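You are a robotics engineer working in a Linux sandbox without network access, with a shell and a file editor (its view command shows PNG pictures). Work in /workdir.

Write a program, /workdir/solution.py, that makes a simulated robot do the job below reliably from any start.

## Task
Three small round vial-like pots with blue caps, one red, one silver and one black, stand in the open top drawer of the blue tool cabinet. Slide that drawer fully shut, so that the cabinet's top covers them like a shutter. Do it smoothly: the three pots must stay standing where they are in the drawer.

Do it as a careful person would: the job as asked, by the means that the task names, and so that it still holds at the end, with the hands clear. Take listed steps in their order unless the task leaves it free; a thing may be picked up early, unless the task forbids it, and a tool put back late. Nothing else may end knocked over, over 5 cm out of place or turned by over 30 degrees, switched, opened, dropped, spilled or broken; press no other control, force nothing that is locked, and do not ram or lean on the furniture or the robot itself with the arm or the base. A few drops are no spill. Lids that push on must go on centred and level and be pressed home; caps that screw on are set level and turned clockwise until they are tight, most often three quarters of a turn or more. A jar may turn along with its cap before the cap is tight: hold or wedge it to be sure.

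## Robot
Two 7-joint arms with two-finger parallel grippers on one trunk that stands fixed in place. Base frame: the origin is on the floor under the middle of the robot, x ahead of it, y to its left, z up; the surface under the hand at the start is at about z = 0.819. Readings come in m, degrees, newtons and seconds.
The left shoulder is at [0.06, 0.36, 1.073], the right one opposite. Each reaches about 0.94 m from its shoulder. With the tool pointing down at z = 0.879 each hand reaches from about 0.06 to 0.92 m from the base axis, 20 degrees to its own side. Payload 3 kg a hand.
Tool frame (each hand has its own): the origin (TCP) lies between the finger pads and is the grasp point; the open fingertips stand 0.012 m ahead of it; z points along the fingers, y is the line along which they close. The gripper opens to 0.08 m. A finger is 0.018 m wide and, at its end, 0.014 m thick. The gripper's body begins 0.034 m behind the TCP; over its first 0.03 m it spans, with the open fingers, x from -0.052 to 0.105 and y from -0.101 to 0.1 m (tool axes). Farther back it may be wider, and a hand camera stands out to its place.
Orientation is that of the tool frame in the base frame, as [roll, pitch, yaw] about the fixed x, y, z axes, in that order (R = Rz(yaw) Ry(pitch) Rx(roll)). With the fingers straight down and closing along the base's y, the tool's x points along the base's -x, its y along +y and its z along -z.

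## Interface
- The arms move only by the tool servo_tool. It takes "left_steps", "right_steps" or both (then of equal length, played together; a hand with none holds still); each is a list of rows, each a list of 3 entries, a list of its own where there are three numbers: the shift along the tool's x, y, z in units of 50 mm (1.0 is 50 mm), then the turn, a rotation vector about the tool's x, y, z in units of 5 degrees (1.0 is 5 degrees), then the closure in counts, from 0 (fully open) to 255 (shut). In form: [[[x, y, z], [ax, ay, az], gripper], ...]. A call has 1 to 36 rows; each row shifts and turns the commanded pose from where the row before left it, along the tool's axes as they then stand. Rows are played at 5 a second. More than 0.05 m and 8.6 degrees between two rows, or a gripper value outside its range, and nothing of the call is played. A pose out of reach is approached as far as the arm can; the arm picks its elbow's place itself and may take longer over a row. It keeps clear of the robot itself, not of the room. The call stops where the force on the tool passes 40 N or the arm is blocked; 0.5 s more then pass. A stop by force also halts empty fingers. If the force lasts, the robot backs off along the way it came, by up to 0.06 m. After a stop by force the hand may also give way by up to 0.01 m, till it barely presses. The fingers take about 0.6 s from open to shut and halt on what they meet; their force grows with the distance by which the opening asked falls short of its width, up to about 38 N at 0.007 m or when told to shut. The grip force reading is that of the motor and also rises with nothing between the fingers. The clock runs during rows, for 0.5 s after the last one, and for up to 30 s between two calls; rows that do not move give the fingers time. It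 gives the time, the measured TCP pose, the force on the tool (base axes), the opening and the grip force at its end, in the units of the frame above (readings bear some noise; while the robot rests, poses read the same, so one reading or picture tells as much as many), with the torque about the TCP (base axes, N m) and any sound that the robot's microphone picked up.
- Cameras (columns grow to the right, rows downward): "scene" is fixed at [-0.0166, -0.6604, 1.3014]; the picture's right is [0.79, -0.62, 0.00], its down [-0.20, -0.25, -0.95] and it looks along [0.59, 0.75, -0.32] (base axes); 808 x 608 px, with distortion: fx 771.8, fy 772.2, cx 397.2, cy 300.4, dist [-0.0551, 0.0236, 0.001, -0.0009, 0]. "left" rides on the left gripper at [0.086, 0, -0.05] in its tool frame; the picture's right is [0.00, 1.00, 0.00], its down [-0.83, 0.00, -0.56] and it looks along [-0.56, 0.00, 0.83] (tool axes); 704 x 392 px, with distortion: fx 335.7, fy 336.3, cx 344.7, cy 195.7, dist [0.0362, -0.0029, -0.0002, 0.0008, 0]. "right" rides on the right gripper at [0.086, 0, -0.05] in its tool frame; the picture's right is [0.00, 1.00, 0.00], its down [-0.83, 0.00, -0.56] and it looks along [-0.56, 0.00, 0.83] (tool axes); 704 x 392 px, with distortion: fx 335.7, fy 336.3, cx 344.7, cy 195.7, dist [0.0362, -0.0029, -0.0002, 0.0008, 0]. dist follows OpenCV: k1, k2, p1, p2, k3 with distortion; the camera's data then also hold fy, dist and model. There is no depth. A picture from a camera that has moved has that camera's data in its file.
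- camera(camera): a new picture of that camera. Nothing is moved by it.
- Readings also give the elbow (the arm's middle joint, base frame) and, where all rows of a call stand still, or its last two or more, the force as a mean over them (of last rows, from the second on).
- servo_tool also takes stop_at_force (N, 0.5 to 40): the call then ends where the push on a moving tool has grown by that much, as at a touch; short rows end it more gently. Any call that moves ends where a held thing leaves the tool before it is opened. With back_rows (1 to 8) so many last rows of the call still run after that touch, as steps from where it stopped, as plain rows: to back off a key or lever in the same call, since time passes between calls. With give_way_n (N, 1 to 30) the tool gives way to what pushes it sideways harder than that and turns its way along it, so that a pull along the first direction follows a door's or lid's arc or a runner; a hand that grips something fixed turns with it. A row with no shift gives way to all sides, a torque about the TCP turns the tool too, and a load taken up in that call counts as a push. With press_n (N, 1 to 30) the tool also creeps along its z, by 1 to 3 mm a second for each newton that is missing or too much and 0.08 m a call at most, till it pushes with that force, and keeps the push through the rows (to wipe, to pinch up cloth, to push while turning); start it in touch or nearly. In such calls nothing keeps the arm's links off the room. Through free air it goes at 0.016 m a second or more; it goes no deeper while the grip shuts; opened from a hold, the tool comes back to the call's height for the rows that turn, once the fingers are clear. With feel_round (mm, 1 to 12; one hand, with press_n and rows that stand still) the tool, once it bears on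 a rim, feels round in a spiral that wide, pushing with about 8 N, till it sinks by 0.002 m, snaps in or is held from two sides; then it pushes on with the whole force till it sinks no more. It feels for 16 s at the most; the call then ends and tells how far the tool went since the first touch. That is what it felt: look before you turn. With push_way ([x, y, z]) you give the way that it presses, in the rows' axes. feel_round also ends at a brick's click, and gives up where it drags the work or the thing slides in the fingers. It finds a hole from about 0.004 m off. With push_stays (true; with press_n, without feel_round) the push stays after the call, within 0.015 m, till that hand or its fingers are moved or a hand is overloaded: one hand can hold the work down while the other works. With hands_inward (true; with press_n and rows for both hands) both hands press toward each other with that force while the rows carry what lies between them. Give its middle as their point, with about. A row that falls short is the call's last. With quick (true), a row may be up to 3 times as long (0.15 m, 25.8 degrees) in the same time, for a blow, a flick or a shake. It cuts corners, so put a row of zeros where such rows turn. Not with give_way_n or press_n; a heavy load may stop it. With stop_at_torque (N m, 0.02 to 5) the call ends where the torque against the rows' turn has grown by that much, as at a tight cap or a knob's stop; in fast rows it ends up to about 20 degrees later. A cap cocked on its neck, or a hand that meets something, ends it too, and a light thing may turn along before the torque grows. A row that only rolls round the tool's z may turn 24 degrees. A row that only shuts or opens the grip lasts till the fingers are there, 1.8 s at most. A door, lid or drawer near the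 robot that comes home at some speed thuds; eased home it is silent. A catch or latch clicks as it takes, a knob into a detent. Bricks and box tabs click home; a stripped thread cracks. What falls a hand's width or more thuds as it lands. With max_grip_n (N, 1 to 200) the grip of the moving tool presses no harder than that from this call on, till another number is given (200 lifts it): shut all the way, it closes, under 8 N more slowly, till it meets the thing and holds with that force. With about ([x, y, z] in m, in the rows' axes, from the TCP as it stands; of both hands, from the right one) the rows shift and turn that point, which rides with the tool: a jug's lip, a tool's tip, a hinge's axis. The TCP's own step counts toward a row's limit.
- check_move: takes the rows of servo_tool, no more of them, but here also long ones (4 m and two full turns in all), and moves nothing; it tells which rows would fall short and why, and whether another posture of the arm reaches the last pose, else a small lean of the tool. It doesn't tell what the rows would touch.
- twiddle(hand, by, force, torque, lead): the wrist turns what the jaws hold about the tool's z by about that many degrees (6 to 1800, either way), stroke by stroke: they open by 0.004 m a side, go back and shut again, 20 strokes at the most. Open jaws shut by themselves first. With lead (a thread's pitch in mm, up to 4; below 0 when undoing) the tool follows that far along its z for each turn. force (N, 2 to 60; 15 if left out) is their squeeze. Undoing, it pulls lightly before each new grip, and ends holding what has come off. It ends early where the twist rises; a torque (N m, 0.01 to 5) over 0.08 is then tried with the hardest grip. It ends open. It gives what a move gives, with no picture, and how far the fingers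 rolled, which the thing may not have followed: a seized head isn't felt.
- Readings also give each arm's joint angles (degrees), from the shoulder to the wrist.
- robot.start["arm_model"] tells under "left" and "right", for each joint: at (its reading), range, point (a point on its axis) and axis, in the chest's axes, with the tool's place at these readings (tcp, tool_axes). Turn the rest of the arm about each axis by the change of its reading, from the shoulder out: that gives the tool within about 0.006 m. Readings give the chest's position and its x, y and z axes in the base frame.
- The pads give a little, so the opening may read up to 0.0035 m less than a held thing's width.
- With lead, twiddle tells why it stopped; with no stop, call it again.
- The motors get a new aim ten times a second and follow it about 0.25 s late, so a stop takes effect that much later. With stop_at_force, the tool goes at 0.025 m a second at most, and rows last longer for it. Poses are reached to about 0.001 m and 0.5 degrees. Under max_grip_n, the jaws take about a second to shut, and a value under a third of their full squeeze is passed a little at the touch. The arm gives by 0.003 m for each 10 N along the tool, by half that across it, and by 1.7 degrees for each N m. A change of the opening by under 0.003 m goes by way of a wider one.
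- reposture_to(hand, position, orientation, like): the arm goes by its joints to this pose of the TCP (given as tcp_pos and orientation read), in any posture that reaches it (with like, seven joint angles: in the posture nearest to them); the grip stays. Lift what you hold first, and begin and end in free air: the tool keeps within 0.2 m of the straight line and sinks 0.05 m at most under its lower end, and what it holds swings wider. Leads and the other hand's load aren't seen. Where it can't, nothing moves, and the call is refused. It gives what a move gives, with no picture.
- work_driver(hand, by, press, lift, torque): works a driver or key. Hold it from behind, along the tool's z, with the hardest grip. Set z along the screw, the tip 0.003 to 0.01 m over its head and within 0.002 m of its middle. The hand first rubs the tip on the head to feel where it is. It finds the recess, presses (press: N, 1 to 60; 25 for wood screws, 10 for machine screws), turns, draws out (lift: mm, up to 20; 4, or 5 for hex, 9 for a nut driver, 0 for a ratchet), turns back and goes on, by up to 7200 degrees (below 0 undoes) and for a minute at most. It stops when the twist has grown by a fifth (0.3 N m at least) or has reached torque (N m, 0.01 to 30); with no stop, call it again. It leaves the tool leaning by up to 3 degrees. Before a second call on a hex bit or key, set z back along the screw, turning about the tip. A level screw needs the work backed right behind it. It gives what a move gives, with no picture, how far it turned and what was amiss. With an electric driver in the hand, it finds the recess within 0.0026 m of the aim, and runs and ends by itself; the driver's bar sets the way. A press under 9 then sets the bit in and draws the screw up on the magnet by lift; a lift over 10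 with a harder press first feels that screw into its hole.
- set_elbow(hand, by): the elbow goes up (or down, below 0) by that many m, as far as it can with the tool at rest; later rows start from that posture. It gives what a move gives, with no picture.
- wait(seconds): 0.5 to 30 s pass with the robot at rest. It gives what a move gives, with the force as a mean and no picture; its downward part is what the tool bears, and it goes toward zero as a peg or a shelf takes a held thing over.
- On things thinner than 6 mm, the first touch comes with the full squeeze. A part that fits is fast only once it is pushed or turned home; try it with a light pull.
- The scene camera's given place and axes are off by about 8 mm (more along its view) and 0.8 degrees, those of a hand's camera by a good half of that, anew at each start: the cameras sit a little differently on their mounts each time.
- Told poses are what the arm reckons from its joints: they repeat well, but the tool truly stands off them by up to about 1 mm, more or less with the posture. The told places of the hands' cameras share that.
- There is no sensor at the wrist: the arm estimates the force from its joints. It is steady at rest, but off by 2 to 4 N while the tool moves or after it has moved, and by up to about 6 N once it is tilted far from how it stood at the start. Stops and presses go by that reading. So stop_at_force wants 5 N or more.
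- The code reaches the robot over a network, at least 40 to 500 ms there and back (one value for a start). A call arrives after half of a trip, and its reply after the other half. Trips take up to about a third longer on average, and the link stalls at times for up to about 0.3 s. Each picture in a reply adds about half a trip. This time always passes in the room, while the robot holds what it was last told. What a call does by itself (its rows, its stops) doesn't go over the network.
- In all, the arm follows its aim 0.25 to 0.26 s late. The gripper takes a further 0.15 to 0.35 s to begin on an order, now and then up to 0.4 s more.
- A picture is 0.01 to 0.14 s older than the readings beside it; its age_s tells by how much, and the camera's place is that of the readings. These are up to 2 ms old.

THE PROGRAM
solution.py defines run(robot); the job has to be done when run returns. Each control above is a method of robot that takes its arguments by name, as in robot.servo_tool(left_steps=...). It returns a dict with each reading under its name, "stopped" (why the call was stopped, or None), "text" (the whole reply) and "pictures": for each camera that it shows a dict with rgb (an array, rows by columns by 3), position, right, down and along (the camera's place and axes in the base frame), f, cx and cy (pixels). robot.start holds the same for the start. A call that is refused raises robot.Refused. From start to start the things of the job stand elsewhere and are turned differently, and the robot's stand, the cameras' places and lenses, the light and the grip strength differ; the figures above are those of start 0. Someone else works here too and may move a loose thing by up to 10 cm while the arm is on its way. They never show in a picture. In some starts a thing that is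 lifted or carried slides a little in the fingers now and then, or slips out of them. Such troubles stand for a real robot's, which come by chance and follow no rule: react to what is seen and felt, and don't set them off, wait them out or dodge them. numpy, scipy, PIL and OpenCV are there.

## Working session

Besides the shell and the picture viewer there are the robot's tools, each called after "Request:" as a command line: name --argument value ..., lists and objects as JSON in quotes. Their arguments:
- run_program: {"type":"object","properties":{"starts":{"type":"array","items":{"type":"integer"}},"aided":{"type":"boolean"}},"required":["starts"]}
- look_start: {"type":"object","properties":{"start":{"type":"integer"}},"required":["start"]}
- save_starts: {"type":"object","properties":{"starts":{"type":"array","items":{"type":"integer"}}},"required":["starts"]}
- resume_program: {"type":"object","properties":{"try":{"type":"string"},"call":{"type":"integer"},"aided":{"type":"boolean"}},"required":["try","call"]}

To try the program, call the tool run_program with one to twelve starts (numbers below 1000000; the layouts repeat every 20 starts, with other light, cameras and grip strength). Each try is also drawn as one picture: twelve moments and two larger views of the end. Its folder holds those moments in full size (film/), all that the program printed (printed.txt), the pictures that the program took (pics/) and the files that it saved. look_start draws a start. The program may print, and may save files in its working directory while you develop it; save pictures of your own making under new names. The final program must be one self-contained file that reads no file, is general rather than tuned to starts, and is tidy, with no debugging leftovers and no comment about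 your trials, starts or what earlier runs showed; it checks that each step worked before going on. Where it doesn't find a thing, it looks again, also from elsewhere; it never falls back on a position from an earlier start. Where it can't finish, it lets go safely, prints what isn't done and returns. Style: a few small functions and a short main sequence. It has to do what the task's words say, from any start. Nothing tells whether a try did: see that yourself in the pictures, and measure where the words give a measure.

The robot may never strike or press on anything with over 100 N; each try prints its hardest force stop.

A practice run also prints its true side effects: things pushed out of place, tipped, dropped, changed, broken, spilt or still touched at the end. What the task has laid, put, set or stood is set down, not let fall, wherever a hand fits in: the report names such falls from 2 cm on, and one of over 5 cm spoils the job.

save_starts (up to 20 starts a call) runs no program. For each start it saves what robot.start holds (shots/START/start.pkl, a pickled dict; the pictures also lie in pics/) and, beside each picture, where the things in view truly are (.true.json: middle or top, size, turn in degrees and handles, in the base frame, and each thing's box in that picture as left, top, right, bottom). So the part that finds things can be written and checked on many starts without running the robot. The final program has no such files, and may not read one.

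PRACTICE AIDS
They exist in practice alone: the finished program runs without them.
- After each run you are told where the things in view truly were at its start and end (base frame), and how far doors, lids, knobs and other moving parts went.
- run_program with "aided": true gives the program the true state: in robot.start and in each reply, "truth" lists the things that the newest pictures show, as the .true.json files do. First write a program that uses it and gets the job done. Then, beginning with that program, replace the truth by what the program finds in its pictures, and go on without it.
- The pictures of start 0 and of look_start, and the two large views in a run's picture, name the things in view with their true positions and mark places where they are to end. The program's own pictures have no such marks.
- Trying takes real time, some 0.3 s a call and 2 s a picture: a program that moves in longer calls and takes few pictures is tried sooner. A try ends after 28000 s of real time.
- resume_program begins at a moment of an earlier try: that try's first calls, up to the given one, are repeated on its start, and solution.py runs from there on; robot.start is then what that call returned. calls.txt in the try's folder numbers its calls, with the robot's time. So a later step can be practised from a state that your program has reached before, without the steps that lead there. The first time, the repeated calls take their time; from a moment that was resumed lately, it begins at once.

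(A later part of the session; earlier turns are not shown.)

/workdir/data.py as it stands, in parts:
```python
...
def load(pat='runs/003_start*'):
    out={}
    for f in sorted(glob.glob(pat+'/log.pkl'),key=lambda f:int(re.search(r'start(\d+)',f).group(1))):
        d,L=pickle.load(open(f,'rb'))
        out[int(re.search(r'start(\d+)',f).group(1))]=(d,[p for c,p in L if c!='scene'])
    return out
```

View /workdir/view/b.png

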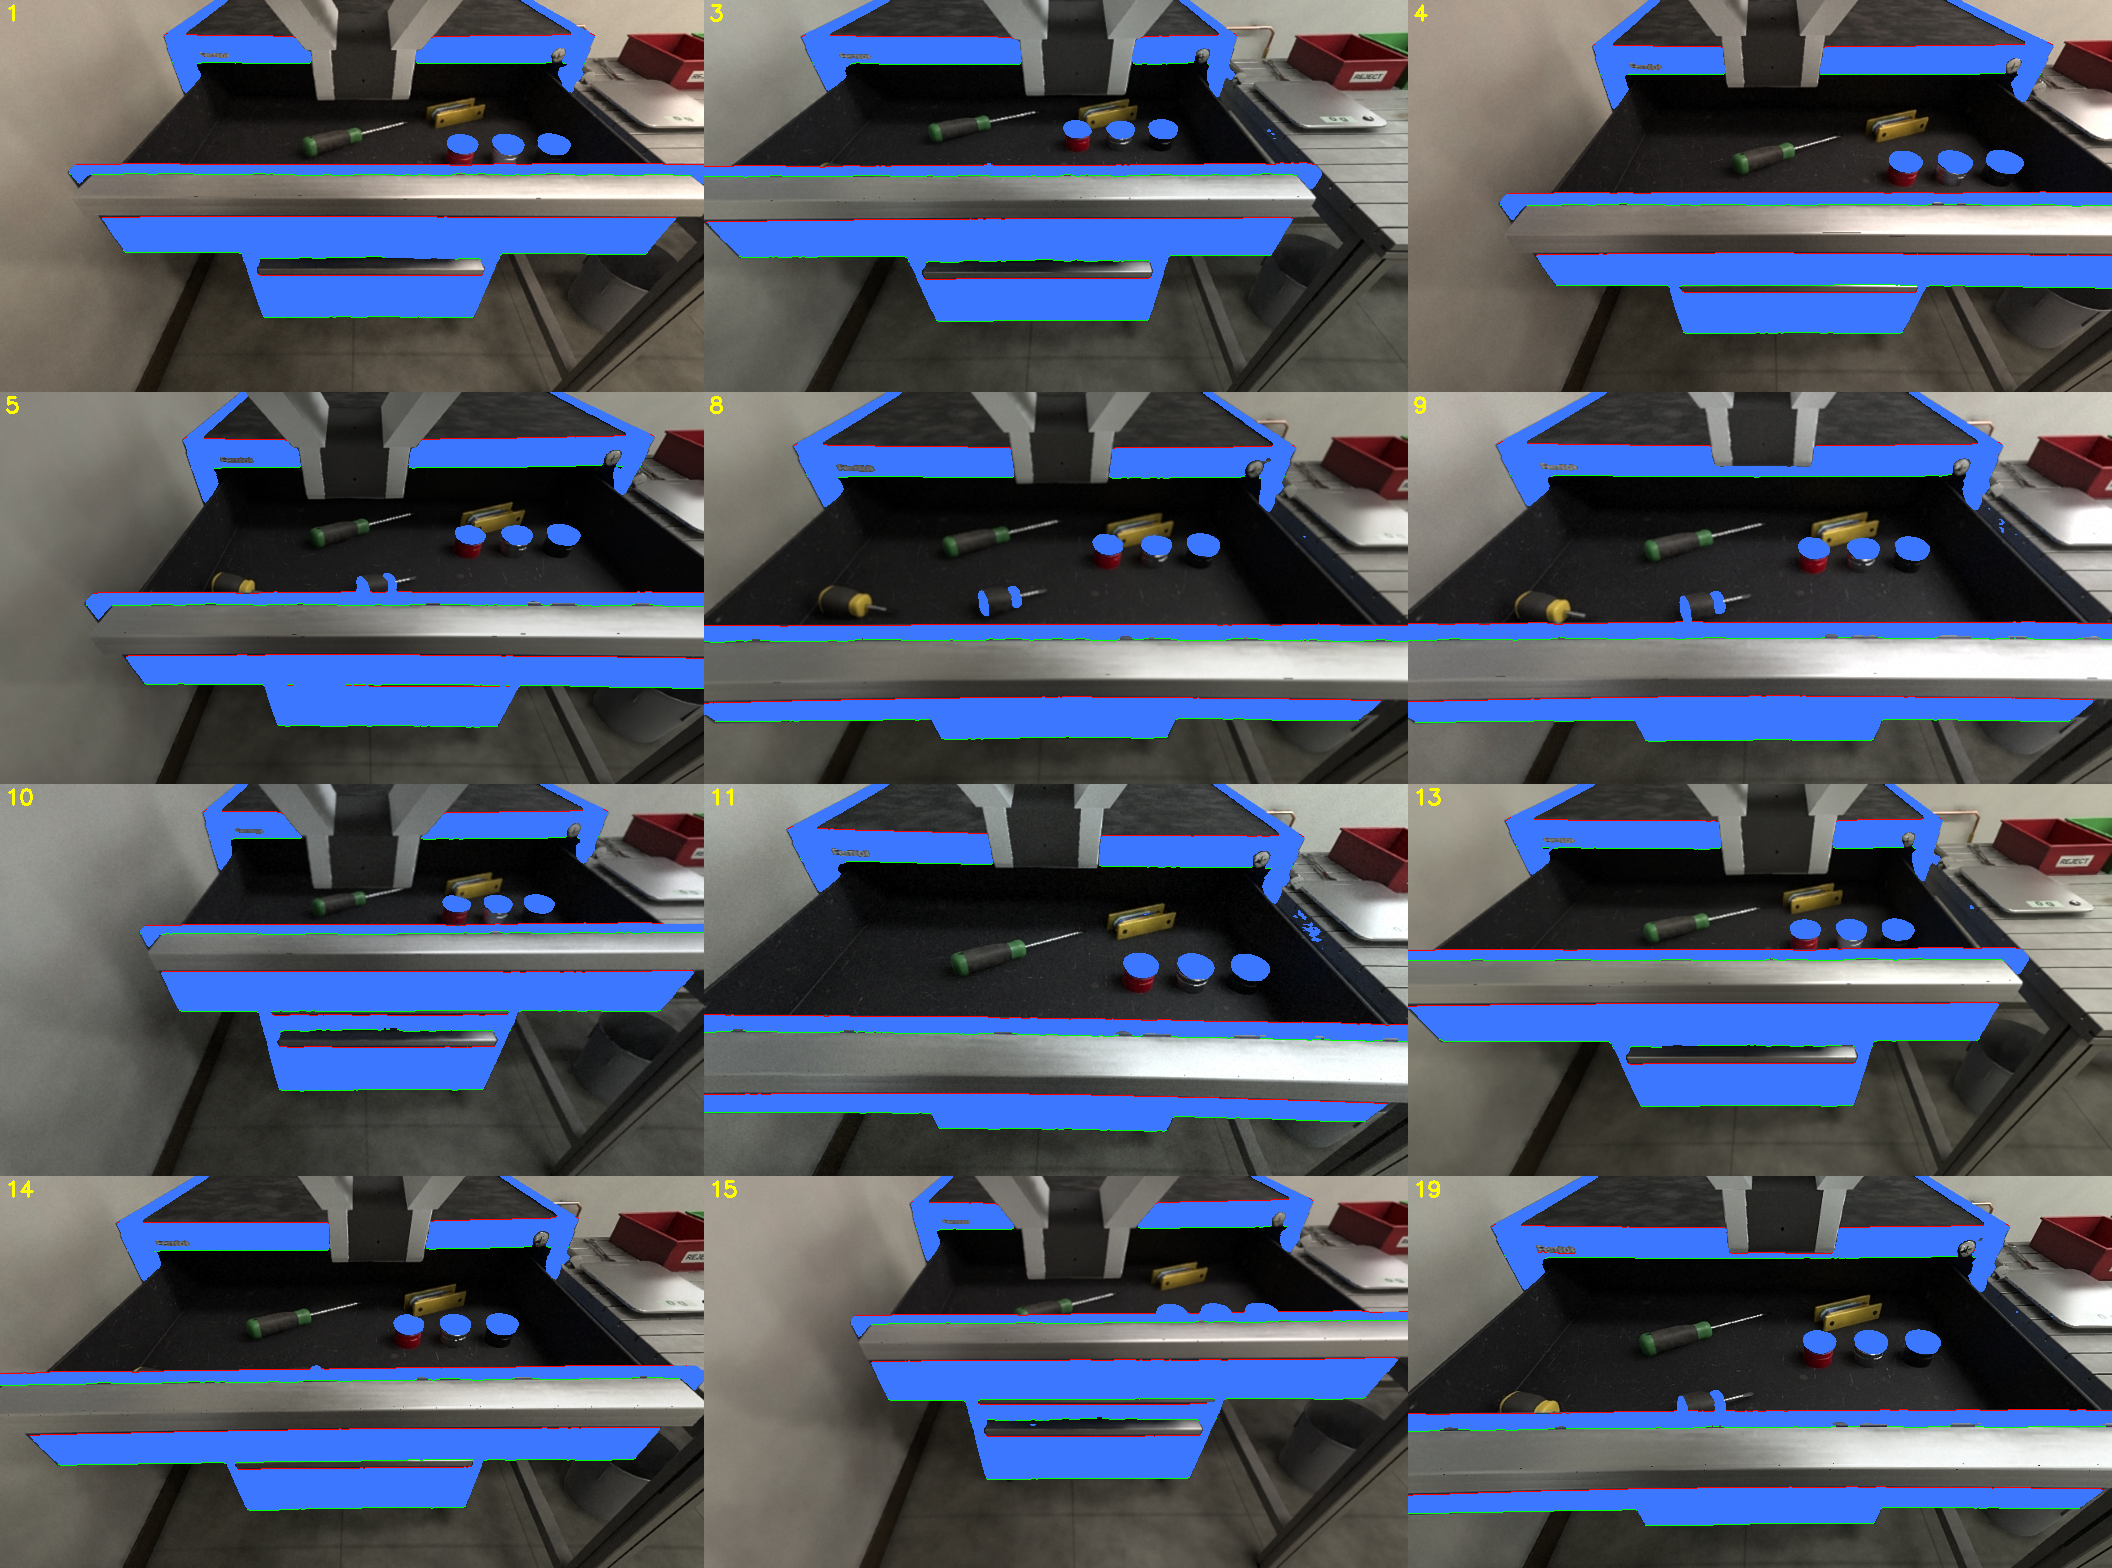

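```bash
cd /workdir; cp solution.py explore2.py; cat > solution.py <<'E'
"""Slide the top drawer of the blue tool cabinet shut without upsetting the pots in it.

The left hand's camera finds the drawer's dark opening between two long blue edges
(the top of the drawer front and the cabinet's header) in two views. The shut fingers
then push on the handle's lip until the drawer is home, and a last look confirms it.
"""
from collections import namedtuple
from itertools import product

import cv2
import numpy as np
from scipy.spatial.transform import Rotation

UP = np.array([0.0, 0.0, 1.0])

# Shape of the drawer front, in m.
FRONT_THICKNESS = 0.017
HANDLE_DEPTH = 0.033     # from the front's face to the lip's face
HANDLE_DROP = 0.003      # the handle's top under the front's top edge
LIP_DROP = 0.019         # the place to push under the front's top edge

# The push. Tilting the fingers forward keeps the gripper's body off the cabinet.
PUSH_TILT = 30
TIP_AHEAD, TIP_BELOW = 0.013, 0.006   # leading corner of the tilted fingertips, from the TCP
MARGIN = 0.018           # covers the camera's error on either side of a touch
HOVER = 0.09             # height over the pushing line at which the hand clears the drawer
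STOP_FORCE = 15
SHUT_WITHIN = 0.005
ROWS = 36
ATTEMPTS = 4

# Pairs of a high and a low viewpoint for the left hand, each as (TCP, tilt).
VIEWS = [
    (((0.26, 0.03, 1.30), 5), ((0.24, 0.03, 1.10), 15)),
    (((0.23, 0.12, 1.36), 0), ((0.23, 0.12, 1.14), 12)),
    (((0.32, -0.06, 1.36), 5), ((0.28, -0.06, 1.13), 15)),
]
RIGHT_REST = (0.30, -0.38, 1.25)

# A long border of blue paint in a picture. `begins`: the blue lies on its far side.
# `metal`: its other side is bright. `normal` is that of the plane through it and `eye`.
Edge = namedtuple("Edge", "row begins metal eye rays normal")
# `home`: middle of the top edge of the front's face once shut. `way`: the closing direction.
Drawer = namedtuple("Drawer", "home way opening")


class Trouble(Exception):
    """A step did not turn out as it should."""


# ---------------------------------------------------------------- seeing

def blue_mask(rgb):
    smooth = cv2.GaussianBlur(rgb.astype(np.float32), (0, 0), 1.5, sigmaY=0.6) + 1
    cast = np.median((smooth / smooth.mean(axis=2, keepdims=True)).reshape(-1, 3), axis=0)
    r, g, b = (smooth / cast).transpose(2, 0, 1)
    return (b > 1.15 * r + 13) & (b > 1.05 * g + 6)


def undistort(picture, u, v):
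    """Pixels as an ideal pinhole camera would have them, counted from its axis."""
    f = picture["f"]
    lens = np.array([[f, 0, picture["cx"]], [0, picture.get("fy", f), picture["cy"]], [0, 0, 1]])
    pixels = np.column_stack([u, v]).astype(float).reshape(-1, 1, 2)
    dist = np.array(picture.get("dist", np.zeros(5)), float)
    return cv2.undistortPoints(pixels, lens, dist).reshape(-1, 2).T * f


def long_lines(x, y, least=130):
    """Yield (slope, offset) and the members of each long, roughly level line of points."""
    slopes = np.linspace(-0.5, 0.5, 251)
    free = np.ones(len(x), bool)
    while free.sum() >= least:
        votes = np.array([np.histogram((y - s * x)[free], 400, (-400, 400))[0] for s in slopes])
        if votes.max() < least / 2:
            return
        best, band = np.unravel_index(votes.argmax(), votes.shape)
        line = (slopes[best], 2 * band - 399)
        for _ in range(3):
            members = free & (abs(y - np.polyval(line, x)) < 1.5)
            line = np.polyfit(x[members], y[members], 1)
        if members.sum() < least:
            return
        yield line, members
        free &= abs(y - np.polyval(line, x)) > 3


def blue_edges(picture):
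    """The long borders of blue paint that cross a hand camera's picture, near ones first."""
    rgb, f, eye = picture["rgb"], picture["f"], np.array(picture["position"])
    axes = np.array([picture["right"], picture["down"], picture["along"]])
    change = np.diff(blue_mask(rgb).astype(int), axis=0)
    change[:5] = change[-5:] = 0
    edges = []
    for side in (1, -1):
        v, u = np.nonzero(change == side)
        if not len(v):
            continue
        x, y = undistort(picture, u, v + 0.5)
        paint, beside = rgb[v + 3 * side, u, 2], rgb[v - 4 * side, u].mean(axis=1)
        for (slope, row), on in long_lines(x, y):
            rays = np.column_stack([x[on], y[on], np.full(on.sum(), f)]) @ axes
            normal = np.array([slope, -1, row / f]) @ axes
            metal = np.median(beside[on]) > 0.85 * np.median(paint[on])
            edges.append(Edge(row, side > 0, metal, eye, rays, normal))
    return sorted(edges, key=lambda edge: edge.row)


def on_plane(edge, point, normal):
    """Where the lines of sight to an edge meet a plane."""
    return edge.eye + edge.rays * ((point - edge.eye) @ normal / (edge.rays @ normal))[:, None]


def dark_gaps(edges):
    """Pairs of edges that have something dark between them."""
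    dark = [edge for edge in edges if not edge.metal]
    return [(near, far) for near, far in product(dark, dark)
            if far.begins and not near.begins and far.row > near.row + 8]


def direction(points):
    """Unit vector along a line of points, pointing to the robot's left."""
    axis = np.linalg.svd(points - points.mean(axis=0), full_matrices=False)[2][0]
    return axis * np.sign(axis[1])


def fit_drawer(front, header):
    """The drawer with these points on its front's inner edge and on the header, if plausible."""
    across, parallel = direction(front), direction(header)
    ends = np.percentile(front @ across, [1, 99])
    middle = front.mean(axis=0) + across * (ends.mean() - front.mean(axis=0) @ across)
    way = np.cross(across + parallel, UP)
    way /= np.linalg.norm(way)
    span = header.mean(axis=0) - middle
    level = abs(span[2]) < 0.02 and abs(across[2]) < 0.05 and across @ parallel > 0.998
    if level and 0.4 < np.ptp(ends) < 0.8 and 0.02 < span @ way < 0.45:
        return Drawer(middle + way * (span @ way), way, span @ way + FRONT_THICKNESS)
    return None


def measure_opening(edges, drawer):
    """How far the top handle's root stands out of the cabinet, or None if it is not seen."""
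    top = drawer.home - HANDLE_DROP * UP
    outs = [np.mean((top - on_plane(edge, top, UP)) @ drawer.way)
            for edge in edges if edge.begins and edge.metal]
    return min((out for out in outs if out > -0.015), default=None)


def match_drawer(high, low):
    """The open drawer that the edges of two views agree on, or None."""
    for gap, same_gap in product(dark_gaps(high), dark_gaps(low)):
        drawer = fit_drawer(*(on_plane(a, b.eye, b.normal) for a, b in zip(gap, same_gap)))
        opening = measure_opening(high, drawer) if drawer else None
        if opening is not None and abs(opening - drawer.opening) < 0.012:
            return drawer
    return None


# ---------------------------------------------------------------- moving

def aim(tilt, way=(1, 0)):
    """Tool orientation with the fingers tilted from straight down toward `way`."""
    heading = np.degrees(np.arctan2(way[1], way[0]))
    return Rotation.from_euler("yz", [180 - tilt, heading], degrees=True)


class Arm:
    """One arm, moved along straight lines with its fingers shut."""

    def __init__(self, robot, side):
        self.robot, self.side = robot, side
        self.note(robot.start)

    def note(self, reply):
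        self.position = np.array(reply[f"{self.side}_tcp_pos"])
        self.rotation = Rotation.from_euler("xyz", reply[f"{self.side}_orientation"], degrees=True)

    def play(self, shifts, turn=(0, 0, 0), **options):
        """Play base-frame shifts, each with the same tool-frame turn; tell why it stopped."""
        rows, rotation = [], self.rotation
        for shift in shifts:
            rows.append([(rotation.inv().apply(shift) / 0.05).tolist(),
                         (np.degrees(turn) / 5).tolist(), 255])
            rotation = rotation * Rotation.from_rotvec(turn)
        reply = self.robot.servo_tool(**{f"{self.side}_steps": rows}, **options)
        self.note(reply)
        return reply["stopped"]

    def move(self, goal, rotation, **options):
        """Go to a pose through free air."""
        shift = np.array(goal) - self.position
        turn = (self.rotation.inv() * rotation).as_rotvec()
        count = int(max(np.linalg.norm(shift) / 0.025, np.degrees(np.linalg.norm(turn)) / 5)) + 2
        count = min(count, ROWS)
        stopped = self.play([shift / count] * count, turn / count, **options)
        if stopped or np.linalg.norm(goal - self.position) > 0.008:
            raise Trouble(f"the {self.side} hand did not reach {np.round(goal, 3)} ({stopped})")

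    def creep(self, way):
        """Feel forward across the zone where a touch is due; True if something holds."""
        return bool(self.play([way * 2 * MARGIN / ROWS] * ROWS, stop_at_force=STOP_FORCE))

    def glide(self, way, distance):
        """Push forward, easing in and out; True if something holds."""
        share = np.sin(np.pi * (np.arange(ROWS) + 0.5) / ROWS) ** 2
        shifts = np.outer(distance * share / share.sum(), way)
        return bool(self.play(shifts, stop_at_force=STOP_FORCE))

    def look(self, place, tilt):
        self.move(place, aim(tilt))
        return blue_edges(self.robot.camera(camera=self.side)["pictures"][self.side])


# ---------------------------------------------------------------- the job

def find_drawer(arm):
    for high, low in VIEWS:
        drawer = match_drawer(arm.look(*high), arm.look(*low))
        if drawer:
            return drawer
    raise Trouble("no open drawer was found from any viewpoint")


def check_opening(arm, drawer):
    for high, _ in VIEWS:
        opening = measure_opening(arm.look(*high), drawer)
        if opening is not None:
            return opening
    raise Trouble("the drawer's handle was not seen again from any viewpoint")


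def push_home(arm, drawer):
    """Push the handle until something holds it, back away, and tell if that was the end stop."""
    way, rotation = drawer.way, aim(PUSH_TILT, drawer.way)
    end = drawer.home - (HANDLE_DEPTH + TIP_AHEAD) * way - (LIP_DROP - TIP_BELOW) * UP
    end -= np.cross(UP, way) * np.clip(end[1], -0.05, 0.05)   # leaves the arm room to fold
    start = end - (drawer.opening + MARGIN) * way

    arm.move(start + HOVER * UP, rotation)
    lowering = [(start - arm.position) / 12] * 12
    held = arm.play(lowering, stop_at_force=STOP_FORCE) or arm.creep(way)
    if not held and (end - arm.position) @ way > MARGIN:
        held = arm.glide(way, (end - arm.position) @ way - MARGIN)
    held = held or arm.creep(way)
    at_end_stop = held and np.linalg.norm(end - arm.position) < MARGIN

    arm.move(arm.position - 0.025 * way, rotation)
    arm.move(arm.position + HOVER * UP, rotation)
    return at_end_stop


def shut_drawer(arm):
    drawer = find_drawer(arm)
    for _ in range(ATTEMPTS):
        at_end_stop = push_home(arm, drawer)
        opening = check_opening(arm, drawer)
        if at_end_stop and opening < SHUT_WITHIN:
            return opening
        drawer = drawer._replace(opening=max(opening, 0))
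    raise Trouble(f"the drawer did not come home; it looks {opening * 1000:.0f} mm open")


def run(robot):
    left, right = Arm(robot, "left"), Arm(robot, "right")
    try:
        right.move(RIGHT_REST, aim(0))
        opening = shut_drawer(left)
        print(f"Done: the drawer is at its end stop and flush to {abs(opening) * 1000:.1f} mm.")
    except (Trouble, robot.Refused) as trouble:
        print(f"Not done: the drawer is not known to be shut, as {trouble}.")
        left.play([(-0.005, 0, 0)] * 4 + [0.01 * UP] * 8, stop_at_force=STOP_FORCE)
E
cat > t3.py <<'E'
import numpy as np,data,solution as S
np.set_printoptions(precision=4,suppress=True,linewidth=200)
D=data.load(); R=[]
for s,(d,L) in D.items():
    h=np.array(d['handles'][0])
    A,B=S.blue_edges(L[0]),S.blue_edges(L[1])
    dr=S.match_drawer(A,B)
    print(s,dr.home-h,dr.way,round(dr.opening,4),round(S.measure_opening(A,dr),4),[S.measure_opening(S.blue_edges(p),dr) for p in L[4:6]])
    print('    ',[(round(e.row),'B' if e.begins else 'e','M' if e.metal else '') for e in A])
    print('    ',[(round(e.row),'B' if e.begins else 'e','M' if e.metal else '') for e in B])
E
python3 t3.py
```

```text
1 [ 0.3302 -0.0006  0.0162] [ 1.      0.0027 -0.    ] 0.2982 0.2959 [None, None]
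     [(-90, 'B', ''), (-85, 'e', 'M'), (-54, 'B', 'M'), (-44, 'e', ''), (79, 'B', ''), (99, 'e', '')]
     [(-120, 'B', 'M'), (-79, 'e', 'M'), (-60, 'B', ''), (-59, 'B', ''), (-20, 'e', 'M'), (22, 'B', 'M'), (32, 'e', ''), (132, 'B', ''), (158, 'e', '')]
3 [ 0.3227 -0.0071  0.0195] [ 1.      0.0025 -0.    ] 0.3004 0.2981 [np.float64(-0.006401617132681058), np.float64(-0.005025702275172494)]
     [(-95, 'B', ''), (-90, 'e', 'M'), (-59, 'B', 'M'), (-49, 'e', ''), (76, 'B', ''), (96, 'e', '')]
     [(-123, 'B', 'M'), (-82, 'e', 'M'), (-64, 'B', ''), (-59, 'B', ''), (-22, 'e', 'M'), (20, 'B', 'M'), (31, 'e', ''), (131, 'B', ''), (158, 'e', '')]
4 [ 0.3286 -0.0003  0.0196] [ 1.      0.0017 -0.    ] 0.2975 0.2954 [np.float64(-0.009559009604910348), np.float64(-0.006074214348376647)]
     [(-86, 'B', 'M'), (-75, 'e', ''), (63, 'B', ''), (83, 'e', '')]
     [(-136, 'B', 'M'), (-96, 'e', 'M'), (-88, 'B', ''), (-57, 'e', 'M'), (-9, 'B', 'M'), (4, 'e', ''), (121, 'B', ''), (148, 'e', '')]
5 [ 0.3267 -0.0033  0.0151] [ 1.     -0.0054  0.    ] 0.2997 0.2972 [np.float64(-0.008219709175506148), np.float64(-0.005733874794271054)]
     [(-89, 'B', 'M'), (-78, 'e', ''), (62, 'B', ''), (82, 'e', '')]
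     [(-136, 'B', 'M'), (-97, 'e', ''), (-95, 'B', ''), (-66, 'e', 'M'), (-17, 'B', 'M'), (-4, 'e', ''), (120, 'B', ''), (148, 'e', '')]
8 [0.3351 0.0002 0.0158] [ 1.      0.0033 -0.    ] 0.2982 0.2957 [np.float64(-0.008437014253477289), np.float64(-0.0051625414157310465)]
     [(-121, 'B', 'M'), (-109, 'e', ''), (46, 'B', ''), (67, 'e', '')]
     [(-148, 'B', 'M'), (-129, 'B', 'M'), (-109, 'e', 'M'), (-51, 'B', 'M'), (-36, 'e', ''), (110, 'B', ''), (139, 'e', '')]
9 [ 0.3296 -0.0038  0.0222] [ 1.     -0.0056  0.    ] 0.2993 0.2966 [None, None]
     [(-127, 'B', 'M'), (-115, 'e', ''), (43, 'B', ''), (64, 'e', ''), (170, 'B', ''), (176, 'e', 'M')]
     [(-150, 'B', ''), (-130, 'B', 'M'), (-108, 'e', 'M'), (-50, 'B', 'M'), (-34, 'e', ''), (111, 'B', ''), (141, 'e', '')]
10 [ 0.3263 -0.0018  0.0166] [ 1.     -0.0004  0.    ] 0.2999 0.2981 [np.float64(-0.005221256913487804), np.float64(-0.0036152663140378628)]
     [(-80, 'B', ''), (-66, 'B', ''), (-56, 'e', 'M'), (-28, 'B', 'M'), (-18, 'e', ''), (93, 'B', ''), (113, 'e', '')]
     [(-109, 'B', ''), (-67, 'e', 'M'), (-50, 'B', 'M'), (-35, 'e', 'M'), (-31, 'B', ''), (9, 'e', 'M'), (46, 'B', 'M'), (55, 'e', ''), (140, 'B', ''), (166, 'e', '')]
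11 [0.3302 0.0021 0.0175] [ 1.    -0.008  0.   ] 0.2986 0.2966 [np.float64(-0.008319884708077482), np.float64(-0.005978419368164416)]
     [(-126, 'B', 'M'), (-113, 'e', ''), (46, 'B', ''), (68, 'e', '')]
     [(-148, 'B', ''), (-133, 'B', 'M'), (-114, 'e', 'M'), (-55, 'B', 'M'), (-38, 'e', ''), (114, 'B', ''), (145, 'e', '')]
13 [ 0.3252 -0.0052  0.0203] [ 1.      0.0037 -0.    ] 0.3012 0.2991 [np.float64(-0.005304478402376295), np.float64(-0.004032450677459328)]
     [(-96, 'B', ''), (-90, 'e', 'M'), (-59, 'B', 'M'), (-49, 'e', ''), (77, 'B', ''), (97, 'e', '')]
     [(-124, 'B', ''), (-83, 'e', 'M'), (-65, 'B', ''), (-63, 'B', ''), (-23, 'e', 'M'), (20, 'B', 'M'), (31, 'e', ''), (131, 'B', ''), (158, 'e', '')]
14 [ 0.3322 -0.0093  0.0186] [ 1.      0.0019 -0.    ] 0.2975 0.2953 [np.float64(-0.00689099695454143), np.float64(-0.006774157999604984)]
     [(-85, 'B', 'M'), (-74, 'e', ''), (64, 'B', ''), (84, 'e', '')]
     [(-135, 'B', ''), (-95, 'e', 'M'), (-88, 'B', ''), (-57, 'e', 'M'), (-9, 'B', 'M'), (4, 'e', ''), (122, 'B', ''), (149, 'e', '')]
15 [ 0.3315 -0.0043  0.0161] [ 1.      0.0014 -0.    ] 0.3012 0.2989 [np.float64(-0.003072085871731718), np.float64(-0.0010206641349325802)]
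     [(-80, 'B', 'M'), (-65, 'B', ''), (-55, 'e', 'M'), (-27, 'B', 'M'), (-18, 'e', ''), (93, 'B', ''), (113, 'e', '')]
     [(-106, 'B', 'M'), (-64, 'e', 'M'), (-47, 'B', ''), (-32, 'e', 'M'), (-27, 'B', ''), (12, 'e', 'M'), (49, 'B', 'M'), (58, 'e', ''), (142, 'B', ''), (168, 'e', '')]
19 [ 0.3317 -0.0026  0.0192] [ 1.      0.0026 -0.    ] 0.3017 0.2995 [np.float64(-0.006433082141614826), np.float64(-0.0046268847147523705)]
     [(-125, 'B', 'M'), (-113, 'e', ''), (49, 'B', ''), (69, 'e', ''), (185, 'e', 'M')]
     [(-150, 'B', 'M'), (-134, 'B', 'M'), (-115, 'e', 'M'), (-55, 'B', 'M'), (-38, 'e', ''), (113, 'B', ''), (118, 'e', 'M'), (143, 'e', '')]
```

```bash
cd /workdir; cat > t4.py <<'E'
import numpy as np,data,solution as S
np.set_printoptions(precision=4,suppress=True,linewidth=200)
D=data.load(); R=[]
for s,(d,L) in D.items():
    h=np.array(d['handles'][0])
    A,B=S.blue_edges(L[0]),S.blue_edges(L[1])
    dr=S.match_drawer(A,B)
    hd=[e for e in A if e.begins and not e.metal and 30<e.row<110][0]
    x=S.on_plane(hd,dr.home,S.UP).mean(0)[0]-h[0]
    R.append([dr.home[0]-h[0],x,x-(dr.home[0]-h[0]-dr.opening)]);print(s,np.array(R[-1]))
print(np.mean(R,0),np.std(R,0))
E
python3 t4.py
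```

```text
1 [0.3302 0.3329 0.3009]
3 [0.3227 0.3187 0.2964]
4 [0.3286 0.3274 0.2964]
5 [0.3267 0.3309 0.3039]
8 [0.3351 0.3403 0.3034]
9 [0.3296 0.3293 0.2989]
10 [0.3263 0.3263 0.2998]
11 [0.3302 0.3397 0.3081]
13 [0.3252 0.3232 0.2992]
14 [0.3322 0.3342 0.2996]
15 [0.3315 0.3312 0.3009]
19 [0.3317 0.3398 0.3097]
[0.3292 0.3312 0.3014] [0.0033 0.0065 0.004 ]
```

Request:
run_program --starts '[1,9,22,26,27,30]'

```text
start 1: the program ran to its end; ended at 53 s after 14 calls; force stops 0; side effects: none; picture: runs/004_start1/film.png
truly, at the start (base frame, m): top tool cabinet drawer middle [0.534, 0.0, 0.852], slid to 0.3 (shut 0.0, open 0.375); capped workpiece middle [0.591, -0.129, 0.831], turned -90.0 degrees; capped workpiece middle [0.591, -0.199, 0.831], turned -90.0 degrees; capped workpiece middle [0.591, -0.269, 0.831], turned -90.0 degrees; cap middle [0.591, -0.199, 0.847], turned -90.0 degrees; cap middle [0.591, -0.269, 0.847], turned -90.0 degrees; cap middle [0.591, -0.129, 0.847], turned -90.0 degrees; stubby screwdriver middle [0.481, 0.191, 0.835], turned -98.0 degrees; hex key set middle [0.728, -0.151, 0.833], turned -68.0 degrees; flat screwdriver middle [0.656, 0.028, 0.834], turned -59.0 degrees; stubby screwdriver middle [0.496, 0.001, 0.835], turned -64.0 degrees
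truly, at the end (base frame, m): top tool cabinet drawer middle [0.834, 0.0, 0.852], slid to -0.0 (shut 0.0, open 0.375); capped workpiece middle [0.891, -0.129, 0.831], turned -90.0 degrees; capped workpiece middle [0.891, -0.199, 0.831], turned -90.0 degrees; capped workpiece middle [0.891, -0.269, 0.831], turned -90.0 degrees
truly, parts that move: top tool cabinet drawer slides from 0 (shut) to 375 (open) mm: 300 at the start, -0 to 300 on the way, -0 at the end
Not done: the drawer is not known to be shut, as the left hand did not reach [0.26 0.03 1.3 ] (stopped in row 18 (left hand): the arm was blocked (forearm on something outside); the commanded pose is now the measured one).

start 9: the program ran to its end; ended at 51 s after 14 calls; force stops 0; side effects: none; picture: runs/004_start9/film.png
truly, at the start (base frame, m): top tool cabinet drawer middle [0.434, 0.05, 0.852], slid to 0.3 (shut 0.0, open 0.375); capped workpiece middle [0.548, -0.04, 0.831], turned -90.0 degrees; capped workpiece middle [0.548, -0.11, 0.831], turned -90.0 degrees; capped workpiece middle [0.548, -0.18, 0.831], turned -90.0 degrees; cap middle [0.548, -0.11, 0.847], turned -90.0 degrees; cap middle [0.548, -0.18, 0.847], turned -90.0 degrees; cap middle [0.548, -0.04, 0.847], turned -90.0 degrees; hex key set middle [0.628, -0.101, 0.833], turned -68.0 degrees; flat screwdriver middle [0.613, 0.117, 0.834], turned -59.0 degrees; stubby screwdriver middle [0.453, 0.091, 0.835], turned -64.0 degrees; stubby screwdriver middle [0.438, 0.28, 0.835], turned -98.0 degrees; second tool cabinet drawer middle [0.734, 0.05, 0.726], slid to 0.0 (shut 0.0, open 0.375)
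truly, at the end (base frame, m): top tool cabinet drawer middle [0.734, 0.05, 0.852], slid to -0.0 (shut 0.0, open 0.375)
truly, parts that move: top tool cabinet drawer slides from 0 (shut) to 375 (open) mm: 300 at the start, -0 to 300 on the way, -0 at the end; second tool cabinet drawer slides from 0 (shut) to 375 (open) mm: 0 at the start, 0 to 0 on the way, 0 at the end
Done: the drawer is at its end stop and flush to 3.0 mm.

start 22: the program ran to its end; ended at 54 s after 14 calls; force stops 0; side effects: none; picture: runs/004_start22/film.png
truly, at the start (base frame, m): top tool cabinet drawer middle [0.484, 0.1, 0.852], slid to 0.3 (shut 0.0, open 0.375); capped workpiece middle [0.566, 0.01, 0.831], turned -90.0 degrees; capped workpiece middle [0.566, -0.06, 0.831], turned -90.0 degrees; capped workpiece middle [0.566, -0.13, 0.831], turned -90.0 degrees; cap middle [0.566, -0.06, 0.847], turned -90.0 degrees; cap middle [0.566, -0.13, 0.847], turned -90.0 degrees; cap middle [0.566, 0.01, 0.847], turned -90.0 degrees; stubby screwdriver middle [0.456, 0.33, 0.835], turned -98.0 degrees; hex key set middle [0.678, -0.051, 0.833], turned -68.0 degrees; stubby screwdriver middle [0.471, 0.141, 0.835], turned -64.0 degrees; flat screwdriver middle [0.631, 0.167, 0.834], turned -59.0 degrees
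truly, at the end (base frame, m): top tool cabinet drawer middle [0.784, 0.1, 0.852], slid to -0.0 (shut 0.0, open 0.375)
truly, parts that move: top tool cabinet drawer slides from 0 (shut) to 375 (open) mm: 300 at the start, -0 to 300 on the way, -0 at the end
Done: the drawer is at its end stop and flush to 0.9 mm.

start 26: the program ran to its end; ended at 50 s after 14 calls; force stops 0; side effects: none; picture: runs/004_start26/film.png
truly, at the start (base frame, m): top tool cabinet drawer middle [0.484, 0.05, 0.852], slid to 0.3 (shut 0.0, open 0.375); capped workpiece middle [0.541, -0.077, 0.831], turned -90.0 degrees; capped workpiece middle [0.541, -0.147, 0.831], turned -90.0 degrees; capped workpiece middle [0.541, -0.217, 0.831], turned -90.0 degrees; cap middle [0.541, -0.147, 0.847], turned -90.0 degrees; cap middle [0.541, -0.077, 0.847], turned -90.0 degrees; cap middle [0.541, -0.217, 0.847], turned -90.0 degrees; stubby screwdriver middle [0.431, 0.244, 0.835], turned -98.0 degrees; hex key set middle [0.678, -0.101, 0.833], turned -68.0 degrees; stubby screwdriver middle [0.446, 0.054, 0.835], turned -64.0 degrees; flat screwdriver middle [0.606, 0.08, 0.834], turned -59.0 degrees
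truly, at the end (base frame, m): top tool cabinet drawer middle [0.784, 0.05, 0.852], slid to 0.0 (shut 0.0, open 0.375)
truly, parts that move: top tool cabinet drawer slides from 0 (shut) to 375 (open) mm: 300 at the start, -0 to 300 on the way, 0 at the end
Done: the drawer is at its end stop and flush to 1.5 mm.

start 27: the program ran to its end; ended at 50 s after 14 calls; force stops 0; side effects: none; picture: runs/004_start27/film.png
truly, at the start (base frame, m): top tool cabinet drawer middle [0.484, 0.05, 0.852], slid to 0.3 (shut 0.0, open 0.375); capped workpiece middle [0.541, -0.086, 0.831], turned -90.0 degrees; capped workpiece middle [0.541, -0.156, 0.831], turned -90.0 degrees; capped workpiece middle [0.541, -0.226, 0.831], turned -90.0 degrees; cap middle [0.541, -0.226, 0.847], turned -90.0 degrees; cap middle [0.541, -0.156, 0.847], turned -90.0 degrees; cap middle [0.541, -0.086, 0.847], turned -90.0 degrees; stubby screwdriver middle [0.431, 0.234, 0.835], turned -98.0 degrees; hex key set middle [0.678, -0.101, 0.833], turned -68.0 degrees; flat screwdriver middle [0.606, 0.071, 0.834], turned -59.0 degrees; stubby screwdriver middle [0.446, 0.045, 0.835], turned -64.0 degrees
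truly, at the end (base frame, m): top tool cabinet drawer middle [0.784, 0.05, 0.852], slid to -0.0 (shut 0.0, open 0.375)
truly, parts that move: top tool cabinet drawer slides from 0 (shut) to 375 (open) mm: 300 at the start, -0 to 300 on the way, -0 at the end
Done: the drawer is at its end stop and flush to 7.5 mm.

start 30: the program ran to its end; ended at 53 s after 14 calls; force stops 0; side effects: none; picture: runs/004_start30/film.png
truly, at the start (base frame, m): top tool cabinet drawer middle [0.584, -0.05, 0.852], slid to 0.3 (shut 0.0, open 0.375); capped workpiece middle [0.674, -0.14, 0.831], turned -90.0 degrees; capped workpiece middle [0.674, -0.21, 0.831], turned -90.0 degrees; capped workpiece middle [0.674, -0.28, 0.831], turned -90.0 degrees; cap middle [0.674, -0.21, 0.847], turned -90.0 degrees; cap middle [0.674, -0.28, 0.847], turned -90.0 degrees; cap middle [0.674, -0.14, 0.847], turned -90.0 degrees; stubby screwdriver middle [0.564, 0.18, 0.835], turned -98.0 degrees; stubby screwdriver middle [0.579, -0.009, 0.835], turned -64.0 degrees; hex key set middle [0.778, -0.201, 0.833], turned -68.0 degrees; flat screwdriver middle [0.739, 0.017, 0.834], turned -59.0 degrees
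truly, at the end (base frame, m): top tool cabinet drawer middle [0.884, -0.05, 0.852], slid to -0.0 (shut 0.0, open 0.375); capped workpiece middle [0.974, -0.14, 0.831], turned -90.0 degrees; capped workpiece middle [0.974, -0.21, 0.831], turned -90.0 degrees; capped workpiece middle [0.974, -0.28, 0.831], turned -90.0 degrees
truly, parts that move: top tool cabinet drawer slides from 0 (shut) to 375 (open) mm: 300 at the start, -0 to 300 on the way, -0 at the end
Not done: the drawer is not known to be shut, as the left hand did not reach [0.26 0.03 1.3 ] (stopped in row 14 (left hand): the arm was blocked (forearm on something outside); the commanded pose is now the measured one).
```

View /workdir/runs/004_start30/film.png

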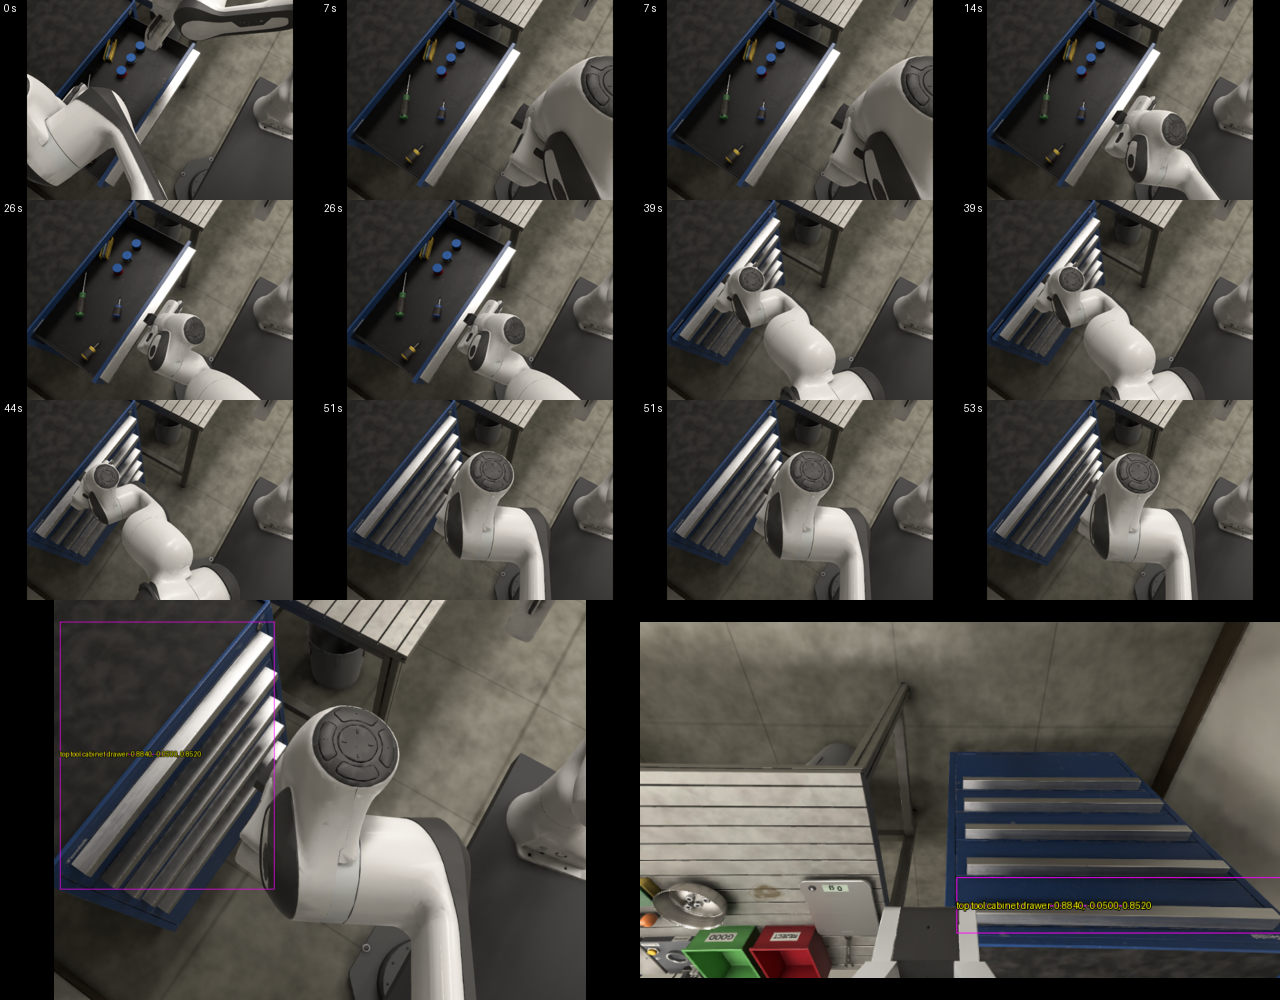

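View /workdir/runs/004_start1/film.png

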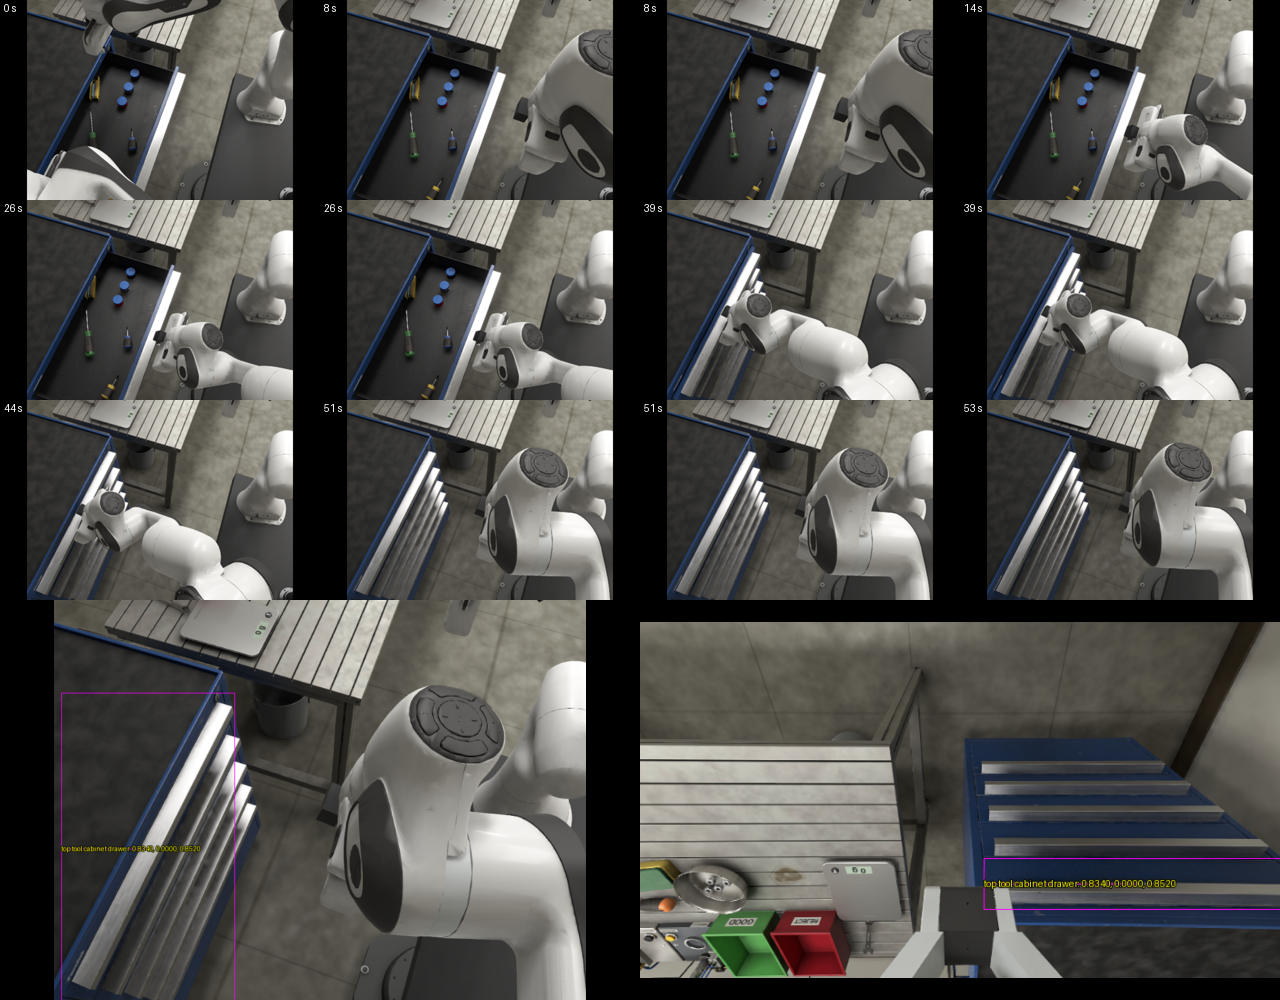

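```bash
cd /workdir; cat runs/004_start30/calls.txt; ls runs/004_start30/film runs/004_start30/pics
```

```text
1 3.3 s servo_tool
2 7.1 s servo_tool
3 7.3 s camera
4 10.4 s servo_tool
5 10.7 s camera
6 13.8 s servo_tool
7 18.1 s servo_tool
8 26.2 s servo_tool
9 39.3 s servo_tool
10 44.3 s servo_tool
11 45.5 s servo_tool
12 47.3 s servo_tool
13 50.8 s servo_tool
14 53.0 s servo_tool
runs/004_start30/film:
00_0s.png
01_7s.png
02_7s.png
03_14s.png
04_26s.png
05_26s.png
06_39s.png
07_39s.png
08_44s.png
09_51s.png
10_51s.png
11_53s.png

runs/004_start30/pics:
000_left.json
000_left.png
000_right.json
000_right.png
000_scene.json
000_scene.png
004_left.json
004_left.png
006_left.json
006_left.png
```

```bash
cd /workdir; cp solution.py v1.py; cat >> solution.py <<'E'

def run(robot):
    left = Arm(robot, "left")
    class R:
        def servo_tool(s, **k):
            r = robot.servo_tool(**k)
            print(r['left_tcp_pos'], r['left_elbow'], r['left_joint angles'], r['stopped'])
            return r
    r=robot.start
    print(r['left_tcp_pos'], r['left_elbow'], r['left_joint angles'], r['stopped'])
    left.robot = R()
    p0 = left.position.copy(); g = np.array([0.26, 0.03, 1.3])
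    try:
        for k in np.arange(1, 11) / 10:
            left.move(p0 + k * (g - p0), aim(30 - 25 * k))
    except Trouble as t: print(t)
E
```

```text
(no output)
```

Request:
resume_program --try "runs/004_start30" --call 12

```text
start 30: the program ran to its end; ended at 58 s after 6 calls; force stops 0; side effects: none; picture: runs/005_start30/film.png
truly, at the start (base frame, m): top tool cabinet drawer middle [0.584, -0.05, 0.852], slid to 0.3 (shut 0.0, open 0.375); capped workpiece middle [0.674, -0.14, 0.831], turned -90.0 degrees; capped workpiece middle [0.674, -0.21, 0.831], turned -90.0 degrees; capped workpiece middle [0.674, -0.28, 0.831], turned -90.0 degrees; cap middle [0.674, -0.21, 0.847], turned -90.0 degrees; cap middle [0.674, -0.28, 0.847], turned -90.0 degrees; cap middle [0.674, -0.14, 0.847], turned -90.0 degrees; stubby screwdriver middle [0.564, 0.18, 0.835], turned -98.0 degrees; stubby screwdriver middle [0.579, -0.009, 0.835], turned -64.0 degrees; hex key set middle [0.778, -0.201, 0.833], turned -68.0 degrees; flat screwdriver middle [0.739, 0.017, 0.834], turned -59.0 degrees
truly, at the end (base frame, m): top tool cabinet drawer middle [0.884, -0.05, 0.852], slid to -0.0 (shut 0.0, open 0.375); capped workpiece middle [0.974, -0.14, 0.831], turned -90.0 degrees; capped workpiece middle [0.974, -0.21, 0.831], turned -90.0 degrees; capped workpiece middle [0.974, -0.28, 0.831], turned -90.0 degrees
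truly, parts that move: top tool cabinet drawer slides from 0 (shut) to 375 (open) mm: 300 at the start, -0 to 300 on the way, -0 at the end
[0.6878, -0.0023, 1.0063] [0.1949, 0.1891, 1.3159] [-115.2, -29.2, 143.1, 104.5, 0.6, 25.8, 34.2] None
[0.6452, 0.0005, 1.0353] [0.166, 0.213, 1.345] [-108.1, -21.3, 138.6, 110.1, -2.5, 31.0, 37.3] None
[0.6024, 0.0038, 1.0651] [0.1431, 0.252, 1.3699] [-102.5, -11.9, 136.1, 115.4, -10.7, 35.5, 43.4] None
[0.5593, 0.0076, 1.0941] [0.127, 0.2959, 1.386] [-96.8, -2.5, 134.1, 118.6, -17.4, 43.1, 48.6] None
[0.5167, 0.0112, 1.1242] [0.1191, 0.344, 1.3941] [-93.5, 7.1, 135.2, 120.9, -23.2, 50.9, 53.6] None
[0.4742, 0.0139, 1.1537] [0.1121, 0.382, 1.395] [-92.9, 14.7, 139.6, 122.0, -26.1, 59.2, 58.3] None
[0.4346, 0.0135, 1.1769] [0.0989, 0.3988, 1.3951] [-97.2, 18.5, 147.9, 122.4, -24.3, 65.7, 59.5] stopped in row 4 (left hand): the arm was blocked (forearm on something outside); the commanded pose is now the measured one
the left hand did not reach [0.431 0.017 1.183] (stopped in row 4 (left hand): the arm was blocked (forearm on something outside); the commanded pose is now the measured one)
```

```bash
cd /workdir; cp v1.py solution.py; cat >> solution.py <<'E'

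def run(robot):
    import pickle
    right = Arm(robot, "right"); out=[]
    def shot(p, tilt, way):
        right.move(p, aim(tilt, way)); out.append(robot.camera(camera='right')['pictures']['right'])
    shot((0.40,-0.36,1.3),20,(1,0))
    shot((0.45,-0.25,1.35),40,(0.3,1))
    shot((0.35,-0.15,1.38),55,(0,1))
    shot((0.25,-0.10,1.40),55,(-0.2,1))
    shot((0.45,-0.30,1.35),30,(1,0))
    shot((0.40,-0.45,1.35),40,(0.3,-1))
    shot((0.30,-0.50,1.35),40,(-0.3,-1))
    pickle.dump(out,open('log.pkl','wb'))
E
```

```text
(no output)
```

Request:
run_program --starts '[30]' --aided true

```text
start 30: the program ran to its end; ended at 26 s after 14 calls; force stops 0; side effects: none; picture: runs/006_start30/film.png
truly, at the start (base frame, m): top tool cabinet drawer middle [0.584, -0.05, 0.852], slid to 0.3 (shut 0.0, open 0.375); capped workpiece middle [0.674, -0.14, 0.831], turned -90.0 degrees; capped workpiece middle [0.674, -0.21, 0.831], turned -90.0 degrees; capped workpiece middle [0.674, -0.28, 0.831], turned -90.0 degrees; cap middle [0.674, -0.21, 0.847], turned -90.0 degrees; cap middle [0.674, -0.28, 0.847], turned -90.0 degrees; cap middle [0.674, -0.14, 0.847], turned -90.0 degrees; stubby screwdriver middle [0.564, 0.18, 0.835], turned -98.0 degrees; stubby screwdriver middle [0.579, -0.009, 0.835], turned -64.0 degrees; hex key set middle [0.778, -0.201, 0.833], turned -68.0 degrees; flat screwdriver middle [0.739, 0.017, 0.834], turned -59.0 degrees
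truly, at the end (base frame, m): top tool cabinet drawer middle [0.584, -0.05, 0.852], slid to 0.3 (shut 0.0, open 0.375); capped workpiece middle [0.674, -0.14, 0.831], turned -90.0 degrees; capped workpiece middle [0.674, -0.21, 0.831], turned -90.0 degrees; capped workpiece middle [0.674, -0.28, 0.831], turned -90.0 degrees; stubby screwdriver middle [0.564, 0.18, 0.835], turned -98.0 degrees; stubby screwdriver middle [0.579, -0.009, 0.835], turned -64.0 degrees; flat screwdriver middle [0.739, 0.017, 0.834], turned -59.0 degrees
truly, parts that move: top tool cabinet drawer slides from 0 (shut) to 375 (open) mm: 300 at the start, 300 to 300 on the way, 300 at the end
```

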